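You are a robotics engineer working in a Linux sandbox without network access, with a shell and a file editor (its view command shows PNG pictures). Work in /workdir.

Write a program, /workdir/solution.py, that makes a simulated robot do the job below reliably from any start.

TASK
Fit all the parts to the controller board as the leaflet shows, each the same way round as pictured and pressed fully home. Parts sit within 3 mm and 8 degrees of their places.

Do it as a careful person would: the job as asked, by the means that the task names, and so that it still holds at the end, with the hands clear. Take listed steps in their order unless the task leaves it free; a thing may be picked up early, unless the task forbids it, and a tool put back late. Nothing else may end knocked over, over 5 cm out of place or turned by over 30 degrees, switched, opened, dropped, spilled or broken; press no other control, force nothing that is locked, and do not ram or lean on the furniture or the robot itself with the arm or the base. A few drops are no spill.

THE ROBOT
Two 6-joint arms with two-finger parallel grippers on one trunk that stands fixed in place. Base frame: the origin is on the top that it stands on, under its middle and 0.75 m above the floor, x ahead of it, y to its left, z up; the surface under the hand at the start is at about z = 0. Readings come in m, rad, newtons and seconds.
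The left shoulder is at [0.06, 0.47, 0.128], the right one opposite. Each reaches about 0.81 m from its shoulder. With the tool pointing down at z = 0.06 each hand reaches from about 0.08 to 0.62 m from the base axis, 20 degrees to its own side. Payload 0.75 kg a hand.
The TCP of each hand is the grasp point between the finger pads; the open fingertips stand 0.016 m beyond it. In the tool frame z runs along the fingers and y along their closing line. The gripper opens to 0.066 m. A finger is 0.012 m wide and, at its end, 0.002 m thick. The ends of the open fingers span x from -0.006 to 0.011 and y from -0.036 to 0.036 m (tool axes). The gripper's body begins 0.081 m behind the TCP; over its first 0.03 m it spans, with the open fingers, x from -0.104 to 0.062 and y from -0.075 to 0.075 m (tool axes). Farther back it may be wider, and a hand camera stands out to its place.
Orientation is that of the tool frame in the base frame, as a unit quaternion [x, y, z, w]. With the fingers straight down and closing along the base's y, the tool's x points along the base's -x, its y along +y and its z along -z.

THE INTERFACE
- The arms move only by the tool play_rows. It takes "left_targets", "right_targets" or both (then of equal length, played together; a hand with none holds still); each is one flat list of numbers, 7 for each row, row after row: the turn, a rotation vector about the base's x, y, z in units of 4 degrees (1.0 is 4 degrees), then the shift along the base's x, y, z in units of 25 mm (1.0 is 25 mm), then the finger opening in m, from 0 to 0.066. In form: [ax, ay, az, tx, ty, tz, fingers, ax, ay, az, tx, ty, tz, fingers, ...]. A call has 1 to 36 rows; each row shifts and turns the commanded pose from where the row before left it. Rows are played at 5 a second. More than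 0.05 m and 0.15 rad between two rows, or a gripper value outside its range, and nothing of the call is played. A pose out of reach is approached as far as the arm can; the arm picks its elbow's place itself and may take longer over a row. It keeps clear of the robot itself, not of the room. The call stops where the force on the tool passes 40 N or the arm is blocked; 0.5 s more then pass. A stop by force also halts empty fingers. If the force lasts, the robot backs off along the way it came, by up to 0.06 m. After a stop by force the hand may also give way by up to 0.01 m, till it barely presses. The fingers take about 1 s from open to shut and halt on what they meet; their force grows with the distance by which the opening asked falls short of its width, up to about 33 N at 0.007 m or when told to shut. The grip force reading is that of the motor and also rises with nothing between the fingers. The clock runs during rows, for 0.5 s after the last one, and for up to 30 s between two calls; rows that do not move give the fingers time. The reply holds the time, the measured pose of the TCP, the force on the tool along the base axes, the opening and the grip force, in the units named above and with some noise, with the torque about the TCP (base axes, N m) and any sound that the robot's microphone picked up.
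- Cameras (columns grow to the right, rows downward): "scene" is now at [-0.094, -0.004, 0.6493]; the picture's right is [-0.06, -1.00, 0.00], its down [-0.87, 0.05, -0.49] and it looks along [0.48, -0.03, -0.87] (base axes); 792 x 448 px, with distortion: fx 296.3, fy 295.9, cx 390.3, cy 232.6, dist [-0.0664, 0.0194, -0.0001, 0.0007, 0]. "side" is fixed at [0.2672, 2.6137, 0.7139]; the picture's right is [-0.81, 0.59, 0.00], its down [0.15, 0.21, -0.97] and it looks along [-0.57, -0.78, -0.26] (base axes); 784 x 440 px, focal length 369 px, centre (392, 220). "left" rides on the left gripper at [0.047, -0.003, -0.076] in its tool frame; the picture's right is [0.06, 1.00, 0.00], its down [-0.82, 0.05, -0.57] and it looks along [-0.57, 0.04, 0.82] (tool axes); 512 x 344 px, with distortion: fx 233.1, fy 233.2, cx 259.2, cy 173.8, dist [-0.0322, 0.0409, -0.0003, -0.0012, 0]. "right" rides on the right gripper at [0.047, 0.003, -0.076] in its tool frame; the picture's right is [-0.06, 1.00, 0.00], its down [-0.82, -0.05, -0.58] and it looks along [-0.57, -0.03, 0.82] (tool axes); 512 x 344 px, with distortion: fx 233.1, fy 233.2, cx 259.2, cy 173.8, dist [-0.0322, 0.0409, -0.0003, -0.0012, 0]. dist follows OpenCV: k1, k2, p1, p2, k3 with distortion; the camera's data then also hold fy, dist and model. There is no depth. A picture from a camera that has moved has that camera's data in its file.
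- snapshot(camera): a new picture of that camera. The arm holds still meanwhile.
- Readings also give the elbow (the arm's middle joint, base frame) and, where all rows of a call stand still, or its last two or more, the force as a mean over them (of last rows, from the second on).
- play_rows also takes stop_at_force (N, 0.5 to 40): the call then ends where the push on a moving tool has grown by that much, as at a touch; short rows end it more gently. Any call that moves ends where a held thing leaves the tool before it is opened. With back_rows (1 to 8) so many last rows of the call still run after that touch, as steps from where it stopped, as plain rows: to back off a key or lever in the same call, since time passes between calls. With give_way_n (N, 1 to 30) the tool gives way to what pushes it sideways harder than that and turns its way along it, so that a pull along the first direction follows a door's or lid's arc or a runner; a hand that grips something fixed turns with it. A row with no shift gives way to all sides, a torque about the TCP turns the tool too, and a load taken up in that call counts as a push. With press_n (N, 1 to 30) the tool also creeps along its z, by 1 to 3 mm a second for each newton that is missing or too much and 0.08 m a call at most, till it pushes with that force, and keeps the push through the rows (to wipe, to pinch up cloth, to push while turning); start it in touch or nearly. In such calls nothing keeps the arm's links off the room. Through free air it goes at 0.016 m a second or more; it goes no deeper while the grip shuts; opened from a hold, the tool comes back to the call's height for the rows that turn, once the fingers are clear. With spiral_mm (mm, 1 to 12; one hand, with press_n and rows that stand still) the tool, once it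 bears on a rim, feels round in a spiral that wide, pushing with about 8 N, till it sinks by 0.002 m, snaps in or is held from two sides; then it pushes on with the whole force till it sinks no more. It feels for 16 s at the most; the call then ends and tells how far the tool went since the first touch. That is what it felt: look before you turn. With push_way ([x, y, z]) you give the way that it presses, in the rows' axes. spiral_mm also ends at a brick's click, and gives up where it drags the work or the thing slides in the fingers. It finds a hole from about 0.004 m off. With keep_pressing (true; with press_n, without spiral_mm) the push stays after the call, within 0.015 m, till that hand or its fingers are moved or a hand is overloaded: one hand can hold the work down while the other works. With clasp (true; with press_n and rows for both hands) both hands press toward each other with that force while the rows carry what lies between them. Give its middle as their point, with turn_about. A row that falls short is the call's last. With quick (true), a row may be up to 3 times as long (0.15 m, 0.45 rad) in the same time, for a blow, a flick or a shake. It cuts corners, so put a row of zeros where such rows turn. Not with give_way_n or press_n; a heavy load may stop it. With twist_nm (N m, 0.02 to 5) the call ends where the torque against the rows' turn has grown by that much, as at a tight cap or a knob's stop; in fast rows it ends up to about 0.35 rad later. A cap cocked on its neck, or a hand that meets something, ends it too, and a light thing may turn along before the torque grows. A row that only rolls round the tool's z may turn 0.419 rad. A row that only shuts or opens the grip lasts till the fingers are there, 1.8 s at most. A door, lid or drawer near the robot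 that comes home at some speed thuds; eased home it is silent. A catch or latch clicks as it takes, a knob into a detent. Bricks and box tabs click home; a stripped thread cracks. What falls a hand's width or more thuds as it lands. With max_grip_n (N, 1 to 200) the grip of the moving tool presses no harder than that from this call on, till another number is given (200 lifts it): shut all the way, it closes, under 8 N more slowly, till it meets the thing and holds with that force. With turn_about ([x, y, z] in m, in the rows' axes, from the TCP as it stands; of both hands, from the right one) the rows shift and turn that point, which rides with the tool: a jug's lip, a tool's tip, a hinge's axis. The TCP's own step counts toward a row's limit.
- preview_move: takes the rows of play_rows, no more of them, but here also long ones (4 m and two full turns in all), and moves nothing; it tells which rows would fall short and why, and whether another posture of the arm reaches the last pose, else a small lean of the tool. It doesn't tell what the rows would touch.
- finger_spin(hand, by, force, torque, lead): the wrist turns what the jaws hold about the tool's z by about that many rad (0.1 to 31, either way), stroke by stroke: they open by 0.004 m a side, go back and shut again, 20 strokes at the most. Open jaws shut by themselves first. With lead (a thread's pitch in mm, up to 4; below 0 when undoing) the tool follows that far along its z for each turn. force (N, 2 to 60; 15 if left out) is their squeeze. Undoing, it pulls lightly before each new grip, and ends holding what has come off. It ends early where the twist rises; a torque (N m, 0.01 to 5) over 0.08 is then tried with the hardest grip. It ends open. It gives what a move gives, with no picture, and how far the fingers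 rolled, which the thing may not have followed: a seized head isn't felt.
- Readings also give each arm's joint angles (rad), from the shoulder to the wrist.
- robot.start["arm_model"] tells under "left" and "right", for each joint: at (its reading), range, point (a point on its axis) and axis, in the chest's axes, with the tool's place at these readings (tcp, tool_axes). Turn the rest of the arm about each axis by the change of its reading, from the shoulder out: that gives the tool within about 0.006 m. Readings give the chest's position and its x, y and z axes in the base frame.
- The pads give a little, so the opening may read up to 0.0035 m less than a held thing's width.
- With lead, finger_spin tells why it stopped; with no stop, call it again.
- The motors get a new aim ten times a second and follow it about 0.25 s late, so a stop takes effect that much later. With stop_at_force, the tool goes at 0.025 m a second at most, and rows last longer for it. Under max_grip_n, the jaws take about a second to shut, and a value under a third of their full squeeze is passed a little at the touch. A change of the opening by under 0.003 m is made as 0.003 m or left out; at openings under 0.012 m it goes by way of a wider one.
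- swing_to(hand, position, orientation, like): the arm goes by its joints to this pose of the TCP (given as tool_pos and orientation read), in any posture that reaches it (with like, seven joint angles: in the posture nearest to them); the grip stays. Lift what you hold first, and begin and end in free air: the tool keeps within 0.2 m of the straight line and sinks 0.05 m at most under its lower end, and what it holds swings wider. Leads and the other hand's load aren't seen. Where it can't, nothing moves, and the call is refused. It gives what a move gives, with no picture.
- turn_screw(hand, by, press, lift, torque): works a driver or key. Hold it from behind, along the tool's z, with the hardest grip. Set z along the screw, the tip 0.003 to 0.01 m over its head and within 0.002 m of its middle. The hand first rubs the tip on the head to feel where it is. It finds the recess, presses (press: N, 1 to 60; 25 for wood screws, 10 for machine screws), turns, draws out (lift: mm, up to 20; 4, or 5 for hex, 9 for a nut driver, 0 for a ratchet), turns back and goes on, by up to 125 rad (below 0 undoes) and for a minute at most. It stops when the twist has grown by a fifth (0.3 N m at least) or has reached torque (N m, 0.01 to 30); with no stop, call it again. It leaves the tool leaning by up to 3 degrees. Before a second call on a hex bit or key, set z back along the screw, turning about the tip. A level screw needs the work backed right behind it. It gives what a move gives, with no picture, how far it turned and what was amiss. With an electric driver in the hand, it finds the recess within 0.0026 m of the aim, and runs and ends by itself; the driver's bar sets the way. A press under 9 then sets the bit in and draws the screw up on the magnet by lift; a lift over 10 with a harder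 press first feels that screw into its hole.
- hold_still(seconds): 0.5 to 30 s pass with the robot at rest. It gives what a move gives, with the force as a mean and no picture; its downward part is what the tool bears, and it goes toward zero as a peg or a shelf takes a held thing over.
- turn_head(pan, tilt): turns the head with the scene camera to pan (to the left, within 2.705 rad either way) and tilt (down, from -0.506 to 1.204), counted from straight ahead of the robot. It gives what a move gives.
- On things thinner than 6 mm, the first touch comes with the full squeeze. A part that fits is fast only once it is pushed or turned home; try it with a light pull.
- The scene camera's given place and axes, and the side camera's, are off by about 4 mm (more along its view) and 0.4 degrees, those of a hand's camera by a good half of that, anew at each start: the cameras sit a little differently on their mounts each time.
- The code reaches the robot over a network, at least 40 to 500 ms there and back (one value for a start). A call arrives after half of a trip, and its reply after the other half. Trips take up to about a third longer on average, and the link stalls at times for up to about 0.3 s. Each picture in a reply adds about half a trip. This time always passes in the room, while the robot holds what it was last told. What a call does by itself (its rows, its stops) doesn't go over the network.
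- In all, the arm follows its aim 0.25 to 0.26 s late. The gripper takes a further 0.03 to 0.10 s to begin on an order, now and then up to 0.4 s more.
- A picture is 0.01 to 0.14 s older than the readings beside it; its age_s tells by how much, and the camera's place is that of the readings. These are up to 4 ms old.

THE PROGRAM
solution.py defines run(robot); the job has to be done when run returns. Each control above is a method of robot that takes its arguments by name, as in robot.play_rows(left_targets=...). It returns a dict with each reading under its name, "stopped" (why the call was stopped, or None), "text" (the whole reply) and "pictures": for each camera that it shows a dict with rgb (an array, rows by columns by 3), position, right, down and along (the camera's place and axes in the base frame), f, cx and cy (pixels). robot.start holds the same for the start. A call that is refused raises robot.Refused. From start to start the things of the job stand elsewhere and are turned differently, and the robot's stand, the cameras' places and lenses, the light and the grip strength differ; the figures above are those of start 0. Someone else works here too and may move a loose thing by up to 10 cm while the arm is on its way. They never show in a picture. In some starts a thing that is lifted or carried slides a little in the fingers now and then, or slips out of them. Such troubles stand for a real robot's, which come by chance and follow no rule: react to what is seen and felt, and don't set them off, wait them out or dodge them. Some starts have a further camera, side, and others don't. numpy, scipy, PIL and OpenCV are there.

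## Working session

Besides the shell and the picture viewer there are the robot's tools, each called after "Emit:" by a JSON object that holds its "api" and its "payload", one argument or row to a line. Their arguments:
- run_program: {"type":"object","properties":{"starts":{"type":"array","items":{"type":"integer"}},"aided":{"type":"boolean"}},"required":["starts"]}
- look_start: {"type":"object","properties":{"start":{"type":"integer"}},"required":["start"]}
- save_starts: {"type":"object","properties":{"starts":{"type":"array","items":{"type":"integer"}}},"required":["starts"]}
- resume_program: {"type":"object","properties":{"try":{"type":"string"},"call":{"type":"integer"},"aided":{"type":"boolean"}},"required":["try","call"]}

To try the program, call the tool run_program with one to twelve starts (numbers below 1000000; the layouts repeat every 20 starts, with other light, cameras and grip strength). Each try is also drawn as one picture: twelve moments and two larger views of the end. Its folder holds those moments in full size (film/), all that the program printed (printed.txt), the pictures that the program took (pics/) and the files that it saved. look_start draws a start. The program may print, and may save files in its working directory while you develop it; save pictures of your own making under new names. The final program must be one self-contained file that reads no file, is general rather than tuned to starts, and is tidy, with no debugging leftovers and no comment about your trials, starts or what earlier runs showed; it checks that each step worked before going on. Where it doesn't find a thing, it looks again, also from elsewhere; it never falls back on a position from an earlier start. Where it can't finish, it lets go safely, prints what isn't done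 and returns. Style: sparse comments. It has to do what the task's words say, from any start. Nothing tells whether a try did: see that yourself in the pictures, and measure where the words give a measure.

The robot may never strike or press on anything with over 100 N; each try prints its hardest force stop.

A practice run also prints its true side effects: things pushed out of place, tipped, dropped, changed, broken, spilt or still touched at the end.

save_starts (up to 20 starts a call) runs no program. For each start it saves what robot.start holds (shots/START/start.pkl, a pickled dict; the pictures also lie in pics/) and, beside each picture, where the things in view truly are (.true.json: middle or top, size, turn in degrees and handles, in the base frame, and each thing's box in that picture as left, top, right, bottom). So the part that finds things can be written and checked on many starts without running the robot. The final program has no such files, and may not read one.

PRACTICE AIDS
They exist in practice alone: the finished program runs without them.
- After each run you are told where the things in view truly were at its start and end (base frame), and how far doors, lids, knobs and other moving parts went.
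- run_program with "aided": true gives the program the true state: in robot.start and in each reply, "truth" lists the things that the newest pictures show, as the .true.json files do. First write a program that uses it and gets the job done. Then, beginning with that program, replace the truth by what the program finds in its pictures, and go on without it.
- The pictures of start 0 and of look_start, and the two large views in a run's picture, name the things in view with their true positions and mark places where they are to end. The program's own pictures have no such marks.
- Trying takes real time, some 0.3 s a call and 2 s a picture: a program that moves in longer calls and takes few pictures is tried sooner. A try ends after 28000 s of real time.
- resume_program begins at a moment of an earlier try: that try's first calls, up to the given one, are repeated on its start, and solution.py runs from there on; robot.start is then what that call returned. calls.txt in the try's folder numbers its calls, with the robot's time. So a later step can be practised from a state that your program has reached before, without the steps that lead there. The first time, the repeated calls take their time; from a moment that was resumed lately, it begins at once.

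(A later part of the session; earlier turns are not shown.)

```bash
cd /workdir && for d in runs/016_*; do echo $d; cut -c1-230 $d/log.txt; done
```

```text
runs/016_start18
  25 PLAN ('driver', -62, 43.1) [-170.     8.9   22. ] cost -0.01 ('left', 0, 1, 0) True [-62.   43.1  30.8] call 11
  25     travel left free 1.00 height 0 q [-0.8  0.2  1.9 -0.   1.1  2.3]
  33    seen 0.65 kit 0.53 moved [-0.8  1.3  2.3] | err [-0.8  1.3  2.3] yaw -0/0 tilt 2/0
  37       reach [-0.2  0.3  0.2 -0.4 -0.6 -1. ]
  39    gripped 19.40 of 20.20 miss [-0.2  0.6  0.2 -1.9 -0.2 -1.7]
  42     travel left free 1.00 height 0 q [-0.9  0.5  1.3 -0.   1.3  2.2]
  49    in hand 0.47 [ 0.1  0.1 -0.4 -0.9  0.5 -0.5] slid 0.53 [ 1.7  4.3 -0.9 -1.1  0.3  0.8] | err [0.4 1.2 2.4] yaw 0/0 tilt 0/5
  49    hover [-0.1  0.2  0.4  4.4  0.8 16. ] board [ 0.   0.  -0.1 -0.1  0.   0. ]
  55    in hand 0.46 [ 0.2 -0.  -0.5  0.1 -0.1  0. ] slid 0.50 [ 0.9 -0.9 -1.  -0.4 -0.2  0.9] | err [0.1 1.  1.6] yaw 1/-1 tilt 1/5
  56    hover [-0.2  0.5  0.8  1.2 -1.4  8.3] board [ 0.   0.  -0.2 -0.2  0.   0. ]
  61       reach [-0.3  0.  -0.1 -1.7 -2.1  1.4]
  64       reach [ 0.5 -0.2 -0.2 -0.9 -0.4  0.3]
  66       reach [ 0.3 -0.4  0.  -1.  -0.3  0.3]
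  66    start [ 0.3 -0.4  0.  -1.  -0.3  7.3]
  70    plain [ 0.2 -0.   0.2 -1.3  0.1  6.5] [-22.3 -18.   23.5]
  96       call 27 play_rows STOP stopped in row 3 (left hand): it sank and bears again, or is held from two sides; the commanded pose is now the measured one the left tool went since the first touch: [-0.0005, 0.0016, -0.0054] he
  96    spiral [-0.1 -0.2 -0.8 -2.5 -0.8  0.9] [-8.7 -7.7 -2.2] 64.40
  98    in hand 0.57 [-0.1 -0.1  0.2 -0.1 -0.2 -0.2] slid 0.55 [-0.4 -0.6  0.5  0.6 -0.1 -2. ] | err [0.2 1.7 1.7] yaw -1/-2 tilt 0/1
 104    released 0.66 [ 1.  -0.5 -0.7 -0.2  0.7  3.2] | err [-0.3  2.   3.5] yaw -1/-1 tilt 1/1 board [ 0.   0.   0.2 -0.1  0.2  0. ]
 107 PLAN ('red fuse', -5, 0) [-131.    23.9    8. ] cost 1.14 ('left', 0, -1, -90) False [-139.6 -149.4    2.4] call 31
 107     travel left free 1.00 height 65 q [-0.8  0.4  1.7 -0.   1.1  1.5]
 113    seen 0.66 kit 0.53 moved [-1.   0.7  0.4] | err [-1.   0.7  0.4] yaw -132/-132 tilt 90/90
 117       reach [-0.1  0.2  0.4 -0.  -1.   1.6]
 119       reach [ 0.2 -0.1  0.2  1.3  0.2 -0.1]
 122       reach [-0.  -0.3 -0.2  1.4  0.2 -0.1]
 124    gripped 17.70 of 19 miss [-0.6  0.1 -0.1 -1.  -2.3 -0.2]
 128     travel left free 1.00 height 65 q [-1.2  0.1  2.2 -0.   0.9 -0.7]
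 136    in hand 0.63 [-0.   0.   0.  -0.2  0.1  0.1] slid 0.64 [-0.3 -0.5 -0.  -0.5  0.1  0.7] | err [ 0.2 -0.8  0.4] yaw -30/-30 tilt 90/90
 142       reach [-0.3  0.   0.   0.3  0.1  2.1]
 144       reach [-0.1 -0.3  0.   0.3  0.2  2.2]
 146       reach [ 0.5 -0.4 -0.   0.3  0.1  2.1]
 150    put 0.69 moved [ 0.   0.  -0.1  1.5  1.1 -0.1] | err [1.7 0.2 0.3] yaw -30/-30 tilt 90/90
 150 PLAN ('red fuse', -5, 0) [-139.3 -150.9    2.3] cost 0.18 ('left', 0, -1, -42) True [-5.1  0.1 31.4] call 48
 150     travel left free 1.00 height 65 q [-1.6 -0.   2.6  1.4  0.8 -2.3]
 157    seen 0.67 kit 0.39 moved [-2.1 -1.7 -0.1] | err [-0.4 -1.4  0.2] yaw -30/-30 tilt 90/90
 162       reach [ 0.1 -0.   0.4 -1.7 -0.4  0.8]
 163       reach [ 0.2  0.   0.1 -1.2 -0.7  0.8]
 165       reach [ 0.1 -0.  -0.4  0.4 -1.3  0.9]
 166    gripped 17.70 of 19 miss [ 0.2 -0.1 -0.8  2.6 -0.7  0.9]
 169     travel left free 1.00 height 65 q [-1.3  0.5  1.6  0.8  1.1  1.4]
 185    in hand 0.72 [ 0.   0.  -0.1 -0.5 -0.1 -0.2] slid 0.73 [ 0.   0.3 -0.2 -0.  -0.1 -1.1] | err [-0.2  0.5  1.1] yaw 180/-180 tilt 1/1
 185    hover [-0.  -0.5 -0.4  5.   2.3 17.8] board [ 0.   0.   0.2 -0.1  0.1  0. ]
 193    in hand 0.54 [ 0.  -0.  -0.1  0.  -0.  -0.1] slid 0.55 [ 0.1 -0.  -0.2  0.5 -0.  -1. ] | err [0.2 0.3 0.5] yaw -180/-180 tilt 0/0
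 193    hover [ 0.3  0.1  0.  -2.7  0.1  8.1] board [ 0.   0.   0.2 -0.1  0.1  0. ]
 197       reach [-0.4  0.3 -0.3 -3.4 -1.8 -0.5]
 201       reach [ 0.2  0.5  0.8 -1.4  2.3 -2. ]
 205       reach [-0.   0.4  0.3 -1.3  2.4 -2.1]
 205    start [-0.   0.4  0.3 -1.4  2.4  5.4]
 208    plain [ 0.   0.   0.  -1.3  2.4  5.4] [ 0.6 -0.3  5.9]
 244       call 66 play_rows  the left tool went since the first touch: [0.0041, 0.0023, -0.0033]
 244    spiral [ 1.1 -3.4 -3.6 -2.5  6.7  2.3] [-1.2  6.8 14.8] 154.30
 245    in hand 0.13 [-0.  -0.   0.   0.3 -0.   0. ] slid 0.59 [  0.9 -27.9  -0.9  -1.9   0.1  -4.6] | err [-0.6  0.7  0.6] yaw 178/179 tilt 27/28
 250       call 68 play_rows  left hand out of reach, approached as far as the arm can: row 1 (row 1: the arm can't take that pose from this posture; short by 0.0 m and 0.052 rad)
 252    released 0.29 [-23.2 -10.2  -6.8   2.1   4.3   3.5] | err [-1.5 -1.3  7.6] yaw 176/-180 tilt 25/107 board [ 0.   0.   0.2 -0.1  0.1  0. ]
 259       reach [ 0.2  0.2  0.4 -1.9  2.3 -0.9]
 260       reach [-0.4 -0.1 -0.1  0.9 -2.9 -1.2]
 262       reach [-0.1  0.3 -0.2 -1.2  0.  -0.3]
 263    touch [ 0.   0.1 -0.  -0.3  0.4  0.4] [-3.2 -1.3  3.2]
 265    press 8 [-0.4  0.7  0.2 -2.2 -1.  -9.6] [ 0.6 -0.4  3.3]
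 267    press 14 [ -0.5   0.8   0.2  -4.4  -2.2 -12.2] [12.   7.2 11.2]
 272    press 20 [ -0.8   1.1   0.2  -5.9  -2.1 -12. ] [ 3.2  1.4 14.1]
 277    press 26 [ -0.5   0.7   0.6  -6.   -2.  -12. ] [13.2  8.7 20.5]
 282    press 32 [ -0.5   1.1   0.4  -7.3  -3.7 -12.2] [13.   8.3 24.8]
 286    pressed 0.16 [ 0.1  0.7  0.9 -1.7 -1.8  1. ] | err [-3.7 -8.6  5.3] yaw -179/-180 tilt 1/107 board [ 0.   0.   0.3 -0.1  0.   0. ]
 287 END calls 88 t 185.00
runs/016_start3
  25 PLAN ('terminal', 10, -42.1) [326.   73.9   7. ] cost 1.31 ('right', 0, -1, -48) False [ 202.6 -152.1    7.5] call 11
  25     travel right free 1.00 height 0 q [ 0.8  0.6  1.5 -0.6  1.6  2.5]
  32    seen 0.58 kit 0.48 moved [ 1.4 -0.2  0.4] | err [ 1.4 -0.2  0.4] yaw -92/-92 tilt 90/90
  37       reach [-0.2  0.2 -0.1  0.1 -1.3  0.6]
  38       reach [ 0.1  0.2 -0.1  0.6  0.1 -0.1]
  39    gripped 20.30 of 21.10 miss [ 0.2  0.2 -0.   0.8  0.8 -0.4]
  41     travel right free 1.00 height 65 q [ 1.7 -0.   2.6 -1.4  0.8 -0.8]
  56    in hand 0.69 [-0.  -0.1 -0.  -0.9 -0.1 -0.5] slid 0.70 [-0.1 -0.3 -0.1 -0.9 -0.  -0.7] | err [ 1.6 -0.1 -0.5] yaw -150/-150 tilt 1/1
  62       reach [ 0.1  0.   0.2 -0.5  0.9  0.8]
  65    put 0.63 moved [ 0.  -0.  -0.2  0.   0.7  0. ] | err [ 2.2 -0.3 -0.3] yaw -150/-150 tilt 0/0
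  66 PLAN ('terminal', 10, -42.1) [ 202.2 -150.4   10.7] cost -0.01 ('right', 0, 1, 0) True [ 10.  -42.1  32.4] call 26
  66     travel right free 1.00 height 65 q [ 1.2  0.1  2.1 -0.1  1.   0.7]
  78    seen 0.63 kit 0.50 moved [-0.7 -0.1 -0.1] | err [ 1.5 -0.4 -0.3] yaw -150/-150 tilt 0/0
  82       reach [ 0.2 -0.  -0.1  0.2  0.9  0.6]
  83    gripped 20.30 of 21.10 miss [0.2 0.  0.4 0.3 0.7 0.3]
  85     travel right free 1.00 height 0 q [ 1.2  0.7  1.  -0.1  1.5 -1.9]
  96    in hand 0.59 [-0.   0.1 -0.1 -0.1 -0.  -0.1] slid 0.60 [-0.3  1.3 -0.5  0.   0.   0.1] | err [ 0.3 -0.3  0.7] yaw 0/0 tilt 0/0
  97    hover [ 0.2 -0.1  0.4 -0.7  2.8 18. ] board [0. 0. 0. 0. 0. 0.]
 103    in hand 0.59 [-0.  -0.  -0.   0.1  0.  -0. ] slid 0.59 [-0.2 -0.8 -0.   0.   0.1 -0.3] | err [-0.  -0.1  0.4] yaw -0/0 tilt 0/0
 103    hover [-0.1  0.1 -0.1 -0.  -0.   9.8] board [0. 0. 0. 0. 0. 0.]
 107       reach [ 0.1  0.1 -0.  -0.2 -1.   1.8]
 109       reach [ 0.2  0.3  0.3 -0.9 -0.9  1.9]
 112       reach [0.2 0.3 0.1 0.4 1.1 0.4]
 112    start [0.2 0.3 0.1 0.4 1.1 8.8]
 115    plain [ 0.4  0.7 -0.5  0.   1.7  7.8] [-7.5  3.7 14.9]
 147       call 42 play_rows  the right tool went since the first touch: [-0.0014, -0.0031, -0.0001]
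 147    spiral [-0.2  1.7  2.8  2.6  0.1  7.8] [-4.2  1.4  7.9] 109.20
 149    in hand 0.53 [-0.1 -0.1  0.2  0.1 -0.  -0.4] slid 0.56 [-0.4 -0.5  0.5  0.8  0.1 -1.8] | err [0.1 0.3 0.6] yaw 3/3 tilt 2/1
 157    released 0.24 [-1.1 -2.7  1.8  2.3  0.2  9.5] | err [-6.9  0.2  2.2] yaw 2/3 tilt 3/11 board [ 0.  0.  0. -0.  0.  0.]
 160 PLAN ('power', 42, -42.1) [278.   91.9  12. ] cost 2.07 ('right', 1, 1, -90) False [ 200.4 -149.1    5.5] call 46
 161     travel right free 1.00 height 90 q [ 0.6  0.4  1.7 -0.1  1.1 -0.3]
 175    seen 0.23 kit 0.57 moved [ 1.9  0.  -0.3] | err [ 1.9  0.  -0.3] yaw -76/142 tilt 95/90
 176 TROUBLE isn't where it was
 176 END calls 48 t 123.20
runs/016_start5
  27 PLAN ('driver', 22, 43.1) [42.  94.9 14. ] cost 2.11 ('right', 0, 1, -90) False [  98.5 -147.2    7.8] call 11
  27     travel right free 1.00 height 0 q [ 0.8  0.5  1.4 -0.1  1.2 -2.7]
  36    seen 0.47 kit 0.49 moved [ 0.2  0.4 -0.6] | err [ 0.2  0.4 -0.6] yaw 22/22 tilt 95/95
  41       reach [-0.1 -0.1 -0.1  0.2 -0.2 -0. ]
  43    gripped 19.20 of 20.20 miss [ 0.2  0.1  0.2 -0.5  0.5 -0.6]
  46     travel right free 1.00 height 65 q [ 1.3  0.   2.2 -0.1  0.8 -2.4]
  51    in hand 0.53 [ 0.1  0.3 -0.3  0.5 -0.2 -0.1] slid 0.55 [ 0.3  0.8 -0.5  0.8 -0.2 -0.6] | err [ 0.  -0.8  0.3] yaw 30/30 tilt 96/96
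  58       reach [-0.  -0.   0.1 -0.2 -1.9  1.6]
  63    put 0.59 moved [-0.  -0.   0.2 -1.4 -1.2  0.2] | err [-0.3 -0.9 -0.5] yaw 30/30 tilt 95/95
  66 PLAN ('driver', 22, 43.1) [  99.7 -155.     7.5] cost 1.14 ('right', 0, -1, -42) False [ 101.4 -152.     6. ] call 24
  67     travel right free 1.00 height 65 q [ 1.7  0.   2.6 -1.5  0.8  2.4]
  78    seen 0.64 kit 0.54 moved [ 0.7 -0.7  0.5] | err [ 0.5 -1.6  0.1] yaw 30/30 tilt 95/95
  83       reach [-0.  -0.1  0.1  0.5 -0.3 -0.3]
  84    gripped 19.20 of 20.20 miss [-0.1  0.2  0.2 -0.5 -0.6 -0.6]
  86     travel right free 1.00 height 65 q [ 1.6 -0.   2.5 -1.3  0.7 -1. ]
  97    in hand 0.52 [-0.  -0.   0.2  0.4 -0.   0. ] slid 0.52 [-0.1  0.4  0.5  0.6 -0.1 -0.2] | err [ 0.9 -0.5  0.4] yaw -150/-150 tilt 1/1
 103       reach [ 0.3 -0.1  0.4 -0.8 -0.3  1.8]
 104       reach [ 0.4  0.2  0.4 -1.5 -0.   1.8]
 107       reach [ 0.3  0.2  0.2 -1.5  0.   1.7]
 110    put 0.53 moved [ 0.   0.1  0.2 -1.1 -1.  -0.1] | err [ 0.8 -0.9 -0.5] yaw -150/-150 tilt 0/0
 111 PLAN ('driver', 22, 43.1) [  98.8 -153.    11.5] cost -0.03 ('right', 0, 1, 0) True [22.  43.1 30.8] call 40
 111     travel right free 1.00 height 65 q [ 1.2  0.1  2.1 -0.1  1.   0.7]
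 119    seen 0.44 kit 0.58 moved [-0.6  0.1  0.2] | err [ 0.3 -0.8 -0.3] yaw -150/-150 tilt 0/0
 124       reach [ 0.  -0.   0.   1.  -0.5 -0.3]
 125    gripped 19.20 of 20.20 miss [ 0.1  0.2 -0.   0.9 -0.5 -1.2]
 127     travel right free 1.00 height 65 q [ 0.9  0.5  1.3 -0.   1.3 -2.3]
 141    in hand 0.45 [ 0.1  0.1 -0.2  0.  -0.1 -0.4] slid 0.50 [ 0.1  3.6 -0.6  0.3 -0.1 -0.1] | err [-0.1  0.2  0.6] yaw 1/1 tilt 0/0
 141    hover [-0.1 -0.1  0.6 -1.1 -1.  14.3] board [0. 0. 0. 0. 0. 0.]
 146    in hand 0.47 [ 0.1  0.1 -0.   0.1 -0.  -0.3] slid 0.50 [-0.1  3.5 -0.3  0.1 -0.   0.5] | err [0.2 0.6 0.6] yaw 0/1 tilt 1/1
 147    hover [0.5 0.2 0.2 1.2 0.4 9.2] board [0. 0. 0. 0. 0. 0.]
 151       reach [ 0.   0.1 -0.2  1.4  1.  -0.2]
 154       reach [-0.1 -0.3 -0.2  0.6  0.8 -0.4]
 158       reach [-0.3 -0.3 -0.   0.2  0.8 -0.4]
 158    start [-0.3 -0.3 -0.   0.2  0.8  6.6]
 161    plain [ 0.2  0.3  0.1 -1.   1.3  6.1] [-4.5  4.8 12.4]
 186       call 56 play_rows STOP stopped in row 3 (right hand): it sank and bears again, or is held from two sides; the commanded pose is now the measured one the right tool went since the first touch: [-0.0011, -0.003, -0.0065] 
 186    spiral [ 0.9  1.1  0.2  1.6  0.5 -0.3] [ 2.8 -2.  -0.7] 137.20
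 187    in hand 0.41 [ 0.1  0.1 -0.2  0.1  0.  -0.3] slid 0.57 [ 0.9  4.6 -0.1  0.7 -0.1 -0.6] | err [ 0.4 -0.3 -0.5] yaw 0/0 tilt 6/3
 193    released 0.56 [3.1 2.2 0.1 0.4 0.2 1.2] | err [0.6 0.1 0.5] yaw 0/0 tilt 4/3 board [0. 0. 0. 0. 0. 0.]
 197 PLAN ('relay', 66, 43.1) [252.  -21.1  14. ] cost 1.77 ('right', 0, -1, -48) False [ 102.5 -152.     8.1] call 60
 197     travel right free 1.00 height 65 q [ 0.1  0.1  2.2  0.6  1.2 -2.4]
 205    seen 0.70 kit 0.59 moved [ 1.1  0.  -0.2] | err [ 1.1  0.  -0.2] yaw 120/120 tilt 90/90
 209       reach [-0.   0.1  0.   0.4  0.2  1. ]
 210    gripped 18.80 of 19.90 miss [-0.2  0.2 -0.   0.2  0.   0.2]
 213     travel right free 1.00 height 120 q [ 1.7 -0.   2.6 -1.4  0.8 -0.9]
 221    in hand 0.56 [-0.  -0.3  0.   1.  -0.1 -0.6] slid 0.63 [-0.1 -0.3 -0.1  1.5  0.  -1.7] | err [ 0.7 -0.4  0.8] yaw -150/-150 tilt 1/1
 227       reach [ 0.3  0.   0.3 -0.7 -0.8  1.5]
 230    put 0.55 moved [-0.  -0.  -0.  -1.6 -0.9  0.2] | err [ 0.3 -0.5  0.2] yaw -150/-150 tilt 0/0
 230 PLAN ('relay', 66, 43.1) [ 100.3 -153.6   16.2] cost -0.03 ('right', 1, 1, 0) True [66.  43.2 32.4] call 73
 230     travel right free 1.00 height 65 q [ 1.2  0.   2.1 -0.1  1.  -0.9]
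 235    seen 0.46 kit 0.41 moved [-0.4  0.4 -0.2] | err [-0.1 -0.1 -0. ] yaw -149/-150 tilt 0/0
 239       reach [-0.  -0.   0.1  0.1 -0.5  2.3]
 241       reach [-0.   0.1  0.1  0.1 -0.2 -1.3]
 242    gripped 14.90 of 15.50 miss [ 0.   0.1  0.2  0.2 -0.3 -1.6]
 244     travel right free 1.00 height 90 q [ 0.8  0.4  1.5 -0.   1.2  2.4]
 261    in hand 0.44 [-0.1 -0.   0.   1.1 -0.2  0.3] slid 0.46 [-0.4 -0.9  0.1  1.3 -0.1 -0.4] | err [ 0.2  0.5 -0.2] yaw 0/0 tilt 1/0
 262    hover [-0.2 -0.6  0.1 -0.6 -0.8 14.5] board [ 0.   0.   0.2  0.  -0.1  0. ]
 268    in hand 0.43 [-0.1 -0.   0.   0.   0.  -0. ] slid 0.45 [-0.5 -0.2  0.   0.1  0.1 -0.2] | err [0.5 0.3 0. ] yaw 0/0 tilt 0/0
 268    hover [ 0.1 -0.4  0.1 -0.3 -1.1 10.7] board [ 0.   0.   0.2  0.  -0.1  0. ]
 272       reach [-0.1  0.3 -0.2  0.5  1.2 -1.2]
 275       reach [ 0.1 -0.1 -0.3 -0.5  0.9  1. ]
 278       reach [-0.3 -0.4  0.3  1.2 -1.3 -1.3]
 278    start [-0.3 -0.4  0.3  1.2 -1.4  7.8]
 282    plain [ 0.   0.2  0.3 -0.6 -0.2  7.1] [-1.3  2.3  8.1]
 309       call 91 play_rows STOP stopped in row 3 (right hand): it sank and bears again, or is held from two sides; the commanded pose is now the measured one the right tool went since the first touch: [0.0001, -0.0027, -0.0041] 
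 309    spiral [ 1.9  2.4 -0.1  1.1  0.9  3.4] [ 3.  -2.   0.5] 221.00
 311    in hand 0.51 [-0.  -0.   0.   0.  -0.  -0.1] slid 0.52 [-0.1 -0.3  0.1  0.1 -0.  -0.3] | err [ 0.1 -0.3 -0.5] yaw 0/0 tilt 3/3
 316    released 0.59 [0.8 2.9 0.  0.8 0.3 5. ] | err [0.  0.6 0.3] yaw 0/0 tilt 3/3 board [ 0.   0.   0.2  0.  -0.   0. ]
 321       reach [ 0.2  0.1  0.1  0.4 -0.1 -0.7]
 324    touch [ 0.2  0.2 -0.2 -1.2  0.2 -0.1] [ 4.4 -3.6  3.3]
 326    press 8 [ 0.3  0.6 -0.3 -1.7  1.5 -0.3] [ 3.7 -3.4 11.8]
 331    press 14 [-0.3  0.5 -0.4 -1.4  0.2 -1.3] [ 3.5 -3.2 15.3]
 336       call 104 play_rows  heard: snap
 336    press 20 [-0.9  0.3 -0.4 -1.4 -1.9 -5. ] [-0.4  0.9 18.6]
 341    pressed 0.59 [-0.8 -0.1 -0.8  0.4 -0.5 -0. ] | err [ 0.3 -0.   0.3] yaw -1/0 tilt 1/1 board [ 0.   0.   0.2  0.  -0.   0. ]
 342 END calls 107 t 240.80
```

```bash
cd /workdir; ls; ls src dev; wc -l src/*.py dev/*.py; cat dev/mk.sh
```

```text
__pycache__
dev
pics
runs
shots
solution.py
src
start0
v
dev:
004_start5.pkl
004_start7.pkl
base0.py
board.pkl
dbg.py
devhead.py
exp_a.py
exp_b.py
exp_c.py
exp_g.py
exp_ident.py
exp_m.py
exp_survey.py
finger.pkl
fitboard.py
fitfinger.py
fitparts.py
kin0.py
layouts.py
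lib.py
mk.sh
mont.py
others.py
part_blue.pkl
part_driver.pkl
part_power.pkl
part_processor.pkl
part_red.pkl
part_relay.pkl
part_terminal.pkl
sfm.py
sfm1.pkl
sfm2.pkl
sfm3.pkl
t1.py
t10.py
t11.py
t12.py
t13.py
t14.py
t15.py
t16.py
t17.py
t18.py
t19.py
t2.py
t3.py
t4.py
t5.py
t6.py
t7.py
t8.py
t9.py

src:
a_geom.py
b_shape.py
c_model.py
d_view.py
e_fit.py
f_arm.py
g_room.py
h_find.py
j_job.py
    72 src/a_geom.py
    73 src/b_shape.py
    90 src/c_model.py
   197 src/d_view.py
    94 src/e_fit.py
   310 src/f_arm.py
   195 src/g_room.py
    33 src/h_find.py
   148 src/j_job.py
    34 dev/base0.py
     4 dev/dbg.py
    71 dev/devhead.py
    25 dev/exp_a.py
    23 dev/exp_b.py
    35 dev/exp_c.py
     8 dev/exp_g.py
    16 dev/exp_ident.py
    21 dev/exp_m.py
    14 dev/exp_survey.py
    66 dev/fitboard.py
    45 dev/fitfinger.py
    77 dev/fitparts.py
    29 dev/kin0.py
    12 dev/layouts.py
    53 dev/lib.py
    16 dev/mont.py
    14 dev/others.py
    20 dev/sfm.py
    26 dev/t1.py
    24 dev/t10.py
    13 dev/t11.py
     6 dev/t12.py
    15 dev/t13.py
    12 dev/t14.py
     9 dev/t15.py
     8 dev/t16.py
    12 dev/t17.py
    12 dev/t18.py
    34 dev/t19.py
    42 dev/t2.py
    36 dev/t3.py
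    25 dev/t4.py
    24 dev/t5.py
    16 dev/t6.py
    43 dev/t7.py
     8 dev/t8.py
    27 dev/t9.py
  2187 total
#!/bin/sh
cd /workdir; cat src/*.py dev/devhead.py "$@" > solution.py; python3 -m py_compile solution.py
```

```bash
cd /workdir; cat src/a_geom.py src/b_shape.py src/c_model.py
```

```text
import cv2
import numpy as np
from scipy.spatial.transform import Rotation

DEG = np.pi / 180
EX, EY, EZ = np.eye(3)


# ---------------------------------------------------------------- poses (4 x 4, millimetres)

def pose(R=None, t=None):
    T = np.eye(4)
    if R is not None:
        T[:3, :3] = R
    if t is not None:
        T[:3, 3] = t
    return T


def turn(w):
    return cv2.Rodrigues(np.asarray(w, float))[0]


def rot(axis, degrees):
    return pose(turn(axis * degrees * DEG))


def shift(x=0.0, y=0.0, z=0.0):
    return pose(t=(x, y, z))


def inv(T):
    return pose(T[:3, :3].T, -T[:3, :3].T @ T[:3, 3])


def apply(T, P):
    return np.asarray(P, float) @ T[:3, :3].T + T[:3, 3]


def rotvec(R):
    return Rotation.from_matrix(R[:3, :3]).as_rotvec()


def gap(A, B):
    """Turn (fixed axes) and shift that lead from pose B to pose A."""
    return np.r_[rotvec(A[:3, :3] @ B[:3, :3].T), A[:3, 3] - B[:3, 3]]


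def nudge(T, d):
    return pose(turn(d[:3]) @ T[:3, :3], T[:3, 3] + d[3:])


def lifted(T, dz):
    return shift(z=dz) @ T


def unit(v):
    return v / (np.linalg.norm(v, axis=-1, keepdims=True) + 1e-12)


def norm(v):
    return float(np.linalg.norm(v))


def wrap(degrees):
    return (degrees + 180) % 360 - 180


def heading(v):
    return np.arctan2(v[1], v[0]) / DEG


# ---------------------------------------------------------------- shapes

COLOURS = dict(
    table=(200, 188, 168), mat=(70, 122, 168), pcb=(45, 125, 62), black=(54, 52, 52),
    hole=(14, 14, 14), silk=(225, 228, 220), metal=(185, 182, 182), gold=(165, 135, 80),
    red=(200, 45, 45), orange=(225, 135, 45), green=(70, 165, 80), pit=(20, 60, 28),
    grey=(150, 150, 152), shadow=(55, 55, 55), navy=(42, 72, 150), blue=(45, 115, 205),
    finger=(28, 28, 26))
MATERIAL = {name: i for i, name in enumerate(COLOURS)}
PALETTE = np.array(list(COLOURS.values()), np.float32)
FACES = np.array([EX, -EX, EY, -EY, EZ, -EZ])
CORNERS = np.array([(x, y, z) for x in (-1, 1) for y in (-1, 1) for z in (-1, 1)], float)


def box(colour, x, y, sx, sy, z0, z1, is_round=False):
    return (x, y, (z0 + z1) / 2, sx / 2, sy / 2, (z1 - z0) / 2, MATERIAL[colour], is_round)


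def rod(colour, x, y, diameter, z0, z1):
    return box(colour, x, y, diameter, diameter, z0, z1, True)


def mark(colour, x, y, sx, sy, z):
    return box(colour, x, y, sx, sy, z, z + 0.04)


class Shape:
    """Upright boxes and rods, with points along their edges."""

    def __init__(self, solids, spacing, like=None):
        s = np.array(solids, float)
        self.mid, self.half = s[:, :3], s[:, 3:6]
        self.material, self.round = s[:, 6].astype(int), s[:, 7] > 0
        self.corners = self.mid[:, None] + self.half[:, None] * CORNERS
        self.low, self.high = self.corners.min((0, 1)), self.corners.max((0, 1))
        self.centre, self.size = (self.low + self.high) / 2, self.high - self.low
        self.spots = like.spots if like else self.edge_spots(spacing)
        self.owner = self.spots[:, 0].astype(int)
        self.points = self.mid[self.owner] + self.half[self.owner] * self.spots[:, 1:4]
        self.tangents = self.spots[:, 4:]

    def edge_spots(self, spacing):
        spots = []
        for i, half in enumerate(self.half):
            if self.round[i]:
                for a in np.linspace(0, 2 * np.pi, max(6, int(6.3 * half[0] / spacing)), False):
                    spots += [(i, np.cos(a), np.sin(a), z, -np.sin(a), np.cos(a), 0) for z in (-1, 1)]
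                continue
            for k in np.flatnonzero(half > 0.9):
                a, b = (k + 1) % 3, (k + 2) % 3
                n = max(1, round(2 * half[k] / (spacing * max(1, half[k] / 25) ** 0.4)))
                for u in (-1, 1)[int(half[a] < 0.5):]:
                    for v in (-1, 1)[int(half[b] < 0.5):]:
                        for t in (np.arange(n) + 0.5) / n * 2 - 1:
                            p = np.zeros(3)
                            p[[k, a, b]] = t, u * (half[a] >= 0.5), v * (half[b] >= 0.5)
                            spots.append((i, *p, *np.eye(3)[k]))
        return np.array(spots)

    def edges(self, eye):
        """Edge points, their directions and their solids, as seen from a point."""
        P, T, owner = [self.points], [self.tangents], [self.owner]
        for i in np.flatnonzero(self.round & (self.half[:, 2] > 2)):
            d, r = eye[:2] - self.mid[i, :2], self.half[i, 0]
            if norm(d) > 1.1 * r:
                for a in np.arctan2(d[1], d[0]) + np.arccos(r / norm(d)) * np.array([-1, 1]):
                    z = np.linspace(-0.8, 0.8, 6)[:, None] * self.half[i, 2] * EZ
                    P.append(self.mid[i] + r * np.array([np.cos(a), np.sin(a), 0]) + z)
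                    T.append(np.tile(EZ, (6, 1)))
                    owner.append(np.full(6, i))
        return np.vstack(P), np.vstack(T), np.concatenate(owner)


# ---------------------------------------------------------------- the kit
# Everything is reckoned in the board's frame: x to the right, y away from the robot, z up
# from the table. A part's own frame has its origin where it meets the top of its socket.

MAT, PCB = 6.0, 22.4
SOCKETS = dict(  # colour, length, width, height, openings (y, length, width)
    processor=("black", 44.0, 20.6, 8.4, [(-7.62, 38.0, 1.2), (7.62, 38.0, 1.2)]),
    driver=("black", 23.0, 18.0, 8.4, [(-6.35, 19.0, 1.2), (6.35, 19.0, 1.2)]),
    relay=("black", 21.6, 18.0, 10.0, [(-4, 12.6, 1.3), (4, 12.6, 1.3)]),
    fuse=("black", 22.0, 7.5, 9.0, [(0, 15.0, 1.3)]),
    terminal=("green", 23.6, 10.0, 10.0, [(0, 20.0, 6.3)]),
    power=("grey", 13.6, 10.0, 10.0, [(0, 9.9, 6.3)]))
PLACES = [  # in the leaflet's order
    ("processor", -55, 0), ("driver", -62, 43.1), ("driver", -20, 43.1), ("driver", 22, 43.1),
    ("relay", 66, 43.1), ("relay", 66, 0), ("red fuse", -5, 0), ("blue fuse", 30, 0),
    ("terminal", -66, -42.1), ("terminal", -28, -42.1), ("terminal", 10, -42.1),
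    ("power", 42, -42.1), ("knob", 72.1, -42.1)]
HOLDERS = [
    ("processor", -171, 63.5), ("driver", -171, 9.2), ("driver", -171, -45.1),
    ("fuse", -233.4, 63.5), ("fuse", -233.4, 9.2), ("driver", -233.4, -45.1),
    ("relay", 171, 63.5), ("terminal", 171, 9.2), ("terminal", 171, -45.1),
    ("relay", 233.4, 63.5), ("terminal", 233.4, 9.2), ("power", 233.4, -45.1)]


def kit_solids():
    solids = [box("table", 0, 0, 3000, 3000, -9, 0), box("mat", 0, 0.9, 580, 210, 0, MAT)]
    for name, x, y in HOLDERS:
        _, sx, sy, _, openings = SOCKETS[name]
        solids.append(box("black", x, y, sx + 4, sy + 4, MAT, MAT + 9.8))
        solids += [mark("hole", x, y + dy, a + 0.5, b + 0.5, MAT + 9.8) for dy, a, b in openings]
    return solids + [rod("metal", 275 * a, 0.9 + 90 * b, 9, MAT, MAT + 0.5) for a in (-1, 1) for b in (-1, 1)]


def board_solids():
    solids = [box("metal", 0, 0.9, 199, 139, MAT, 13.3), box("pcb", 0, 0.9, 180.2, 122.1, PCB - 1.6, PCB),
              box("metal", 72.1, -42.1, 12, 12, PCB, PCB + 6), rod("metal", 72.1, -42.1, 5.7, PCB + 6, 38.8)]
    for name, x, y in PLACES[:-1]:
        colour, sx, sy, height, openings = SOCKETS[name.split()[-1]]
        inside = dict(black="hole", green="pit", grey="shadow")[colour]
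        solids.append(box(colour, x, y, sx, sy, PCB, PCB + height))
        if name not in ("processor", "driver"):
            solids += [mark(inside, x, y + dy, a, b, PCB + height) for dy, a, b in openings]
        for s in (-1, 1):
            solids += [mark("silk", x + s * (sx / 2 + 1), y, 0.6, sy + 2, PCB),
                       mark("silk", x, y + s * (sy / 2 + 1), sx + 2, 0.6, PCB)]
    for x in (-41, 1, 44):
        solids += [rod("black", x, 20.1, 6.3, PCB, PCB + 7), rod("metal", x, 20.1, 5.3, PCB + 7, PCB + 7.1)]
    return solids + [rod("metal", 85.2 * a, 0.9 + 56.1 * b, 5, PCB, PCB + 1.9) for a in (-1, 1) for b in (-1, 1)]


KIT, BOARD = Shape(kit_solids(), 4), Shape(board_solids(), 4)


# ---------------------------------------------------------------- the parts

def headers(count, y):
    pins = (np.arange(count) - (count - 1) / 2) * 2.54
    return ([box("black", 0, s * y, count * 2.54 - 0.2, 2.4, 0, 2.4) for s in (-1, 1)]
            + [box("gold", x, s * y, 0.7, 0.7, -6, 0) for s in (-1, 1) for x in pins])


def fuse(colour):
    return ([box(colour, 0, 0, 18.6, 3.9, 0, 10.5), box(colour, 0, 0, 19, 4.75, 10.5, 12.4)]
            + [box("metal", x, 0, 5.2, 0.7, -6.5, 0) for x in (-4.6, 4.6)])


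def plug(colour, poles):
    xs = (np.arange(poles) - (poles - 1) / 2) * 5.08
    return ([box(colour, 0, 0, poles * 5.08 + 0.8, 13.5, 0, 13.95), box(colour, 0, 0, poles * 5.08 - 1.2, 5.2, -7.45, 0)]
            + [mark("hole", x, 0, 3, 4.6, 13.95) for x in xs]
            + [box("metal", x, -6.85, 2.8, 0.2, 8.2, 11) for x in xs])


SOLIDS = {
    "processor": [box("navy", 0, 0, 44, 18.4, 2.4, 4), box("metal", 5.6, 0, 19.9, 15.8, 4, 9.35),
                  box("metal", -18, 0, 6.3, 8, 4, 7.4), box("silk", -9.5, 0, 4, 5.9, 4, 6.3)] + headers(15, 7.62),
    "driver": [box("red", 0, 0, 20.2, 15, 2.4, 4), box("red", 2.4, 0, 14, 12.8, 4, 17.05),
               box("metal", -7.45, 0, 4.5, 8.8, 4, 8.35)] + headers(8, 6.35),
    "relay": [box("orange", 0, 0, 19.9, 15.45, 0, 23.9)]
    + [box("metal", x, y, 4.85, 0.8, -8.1, 0) for x in (-3.62, 3.62) for y in (-4, 4)],
    "red fuse": fuse("red"), "blue fuse": fuse("blue"), "terminal": plug("green", 4), "power": plug("grey", 2),
    "knob": [rod("black", 0, 0, 17, 0, 15.5), rod("metal", 0, 0, 12, 15.5, 16)]}
SHAPES = {name: Shape(solids, 1.5) for name, solids in SOLIDS.items()}


def seat(place):
    name, x, y = place
    return shift(x, y, 29.0 if name == "knob" else PCB + SOCKETS[name.split()[-1]][3])
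```

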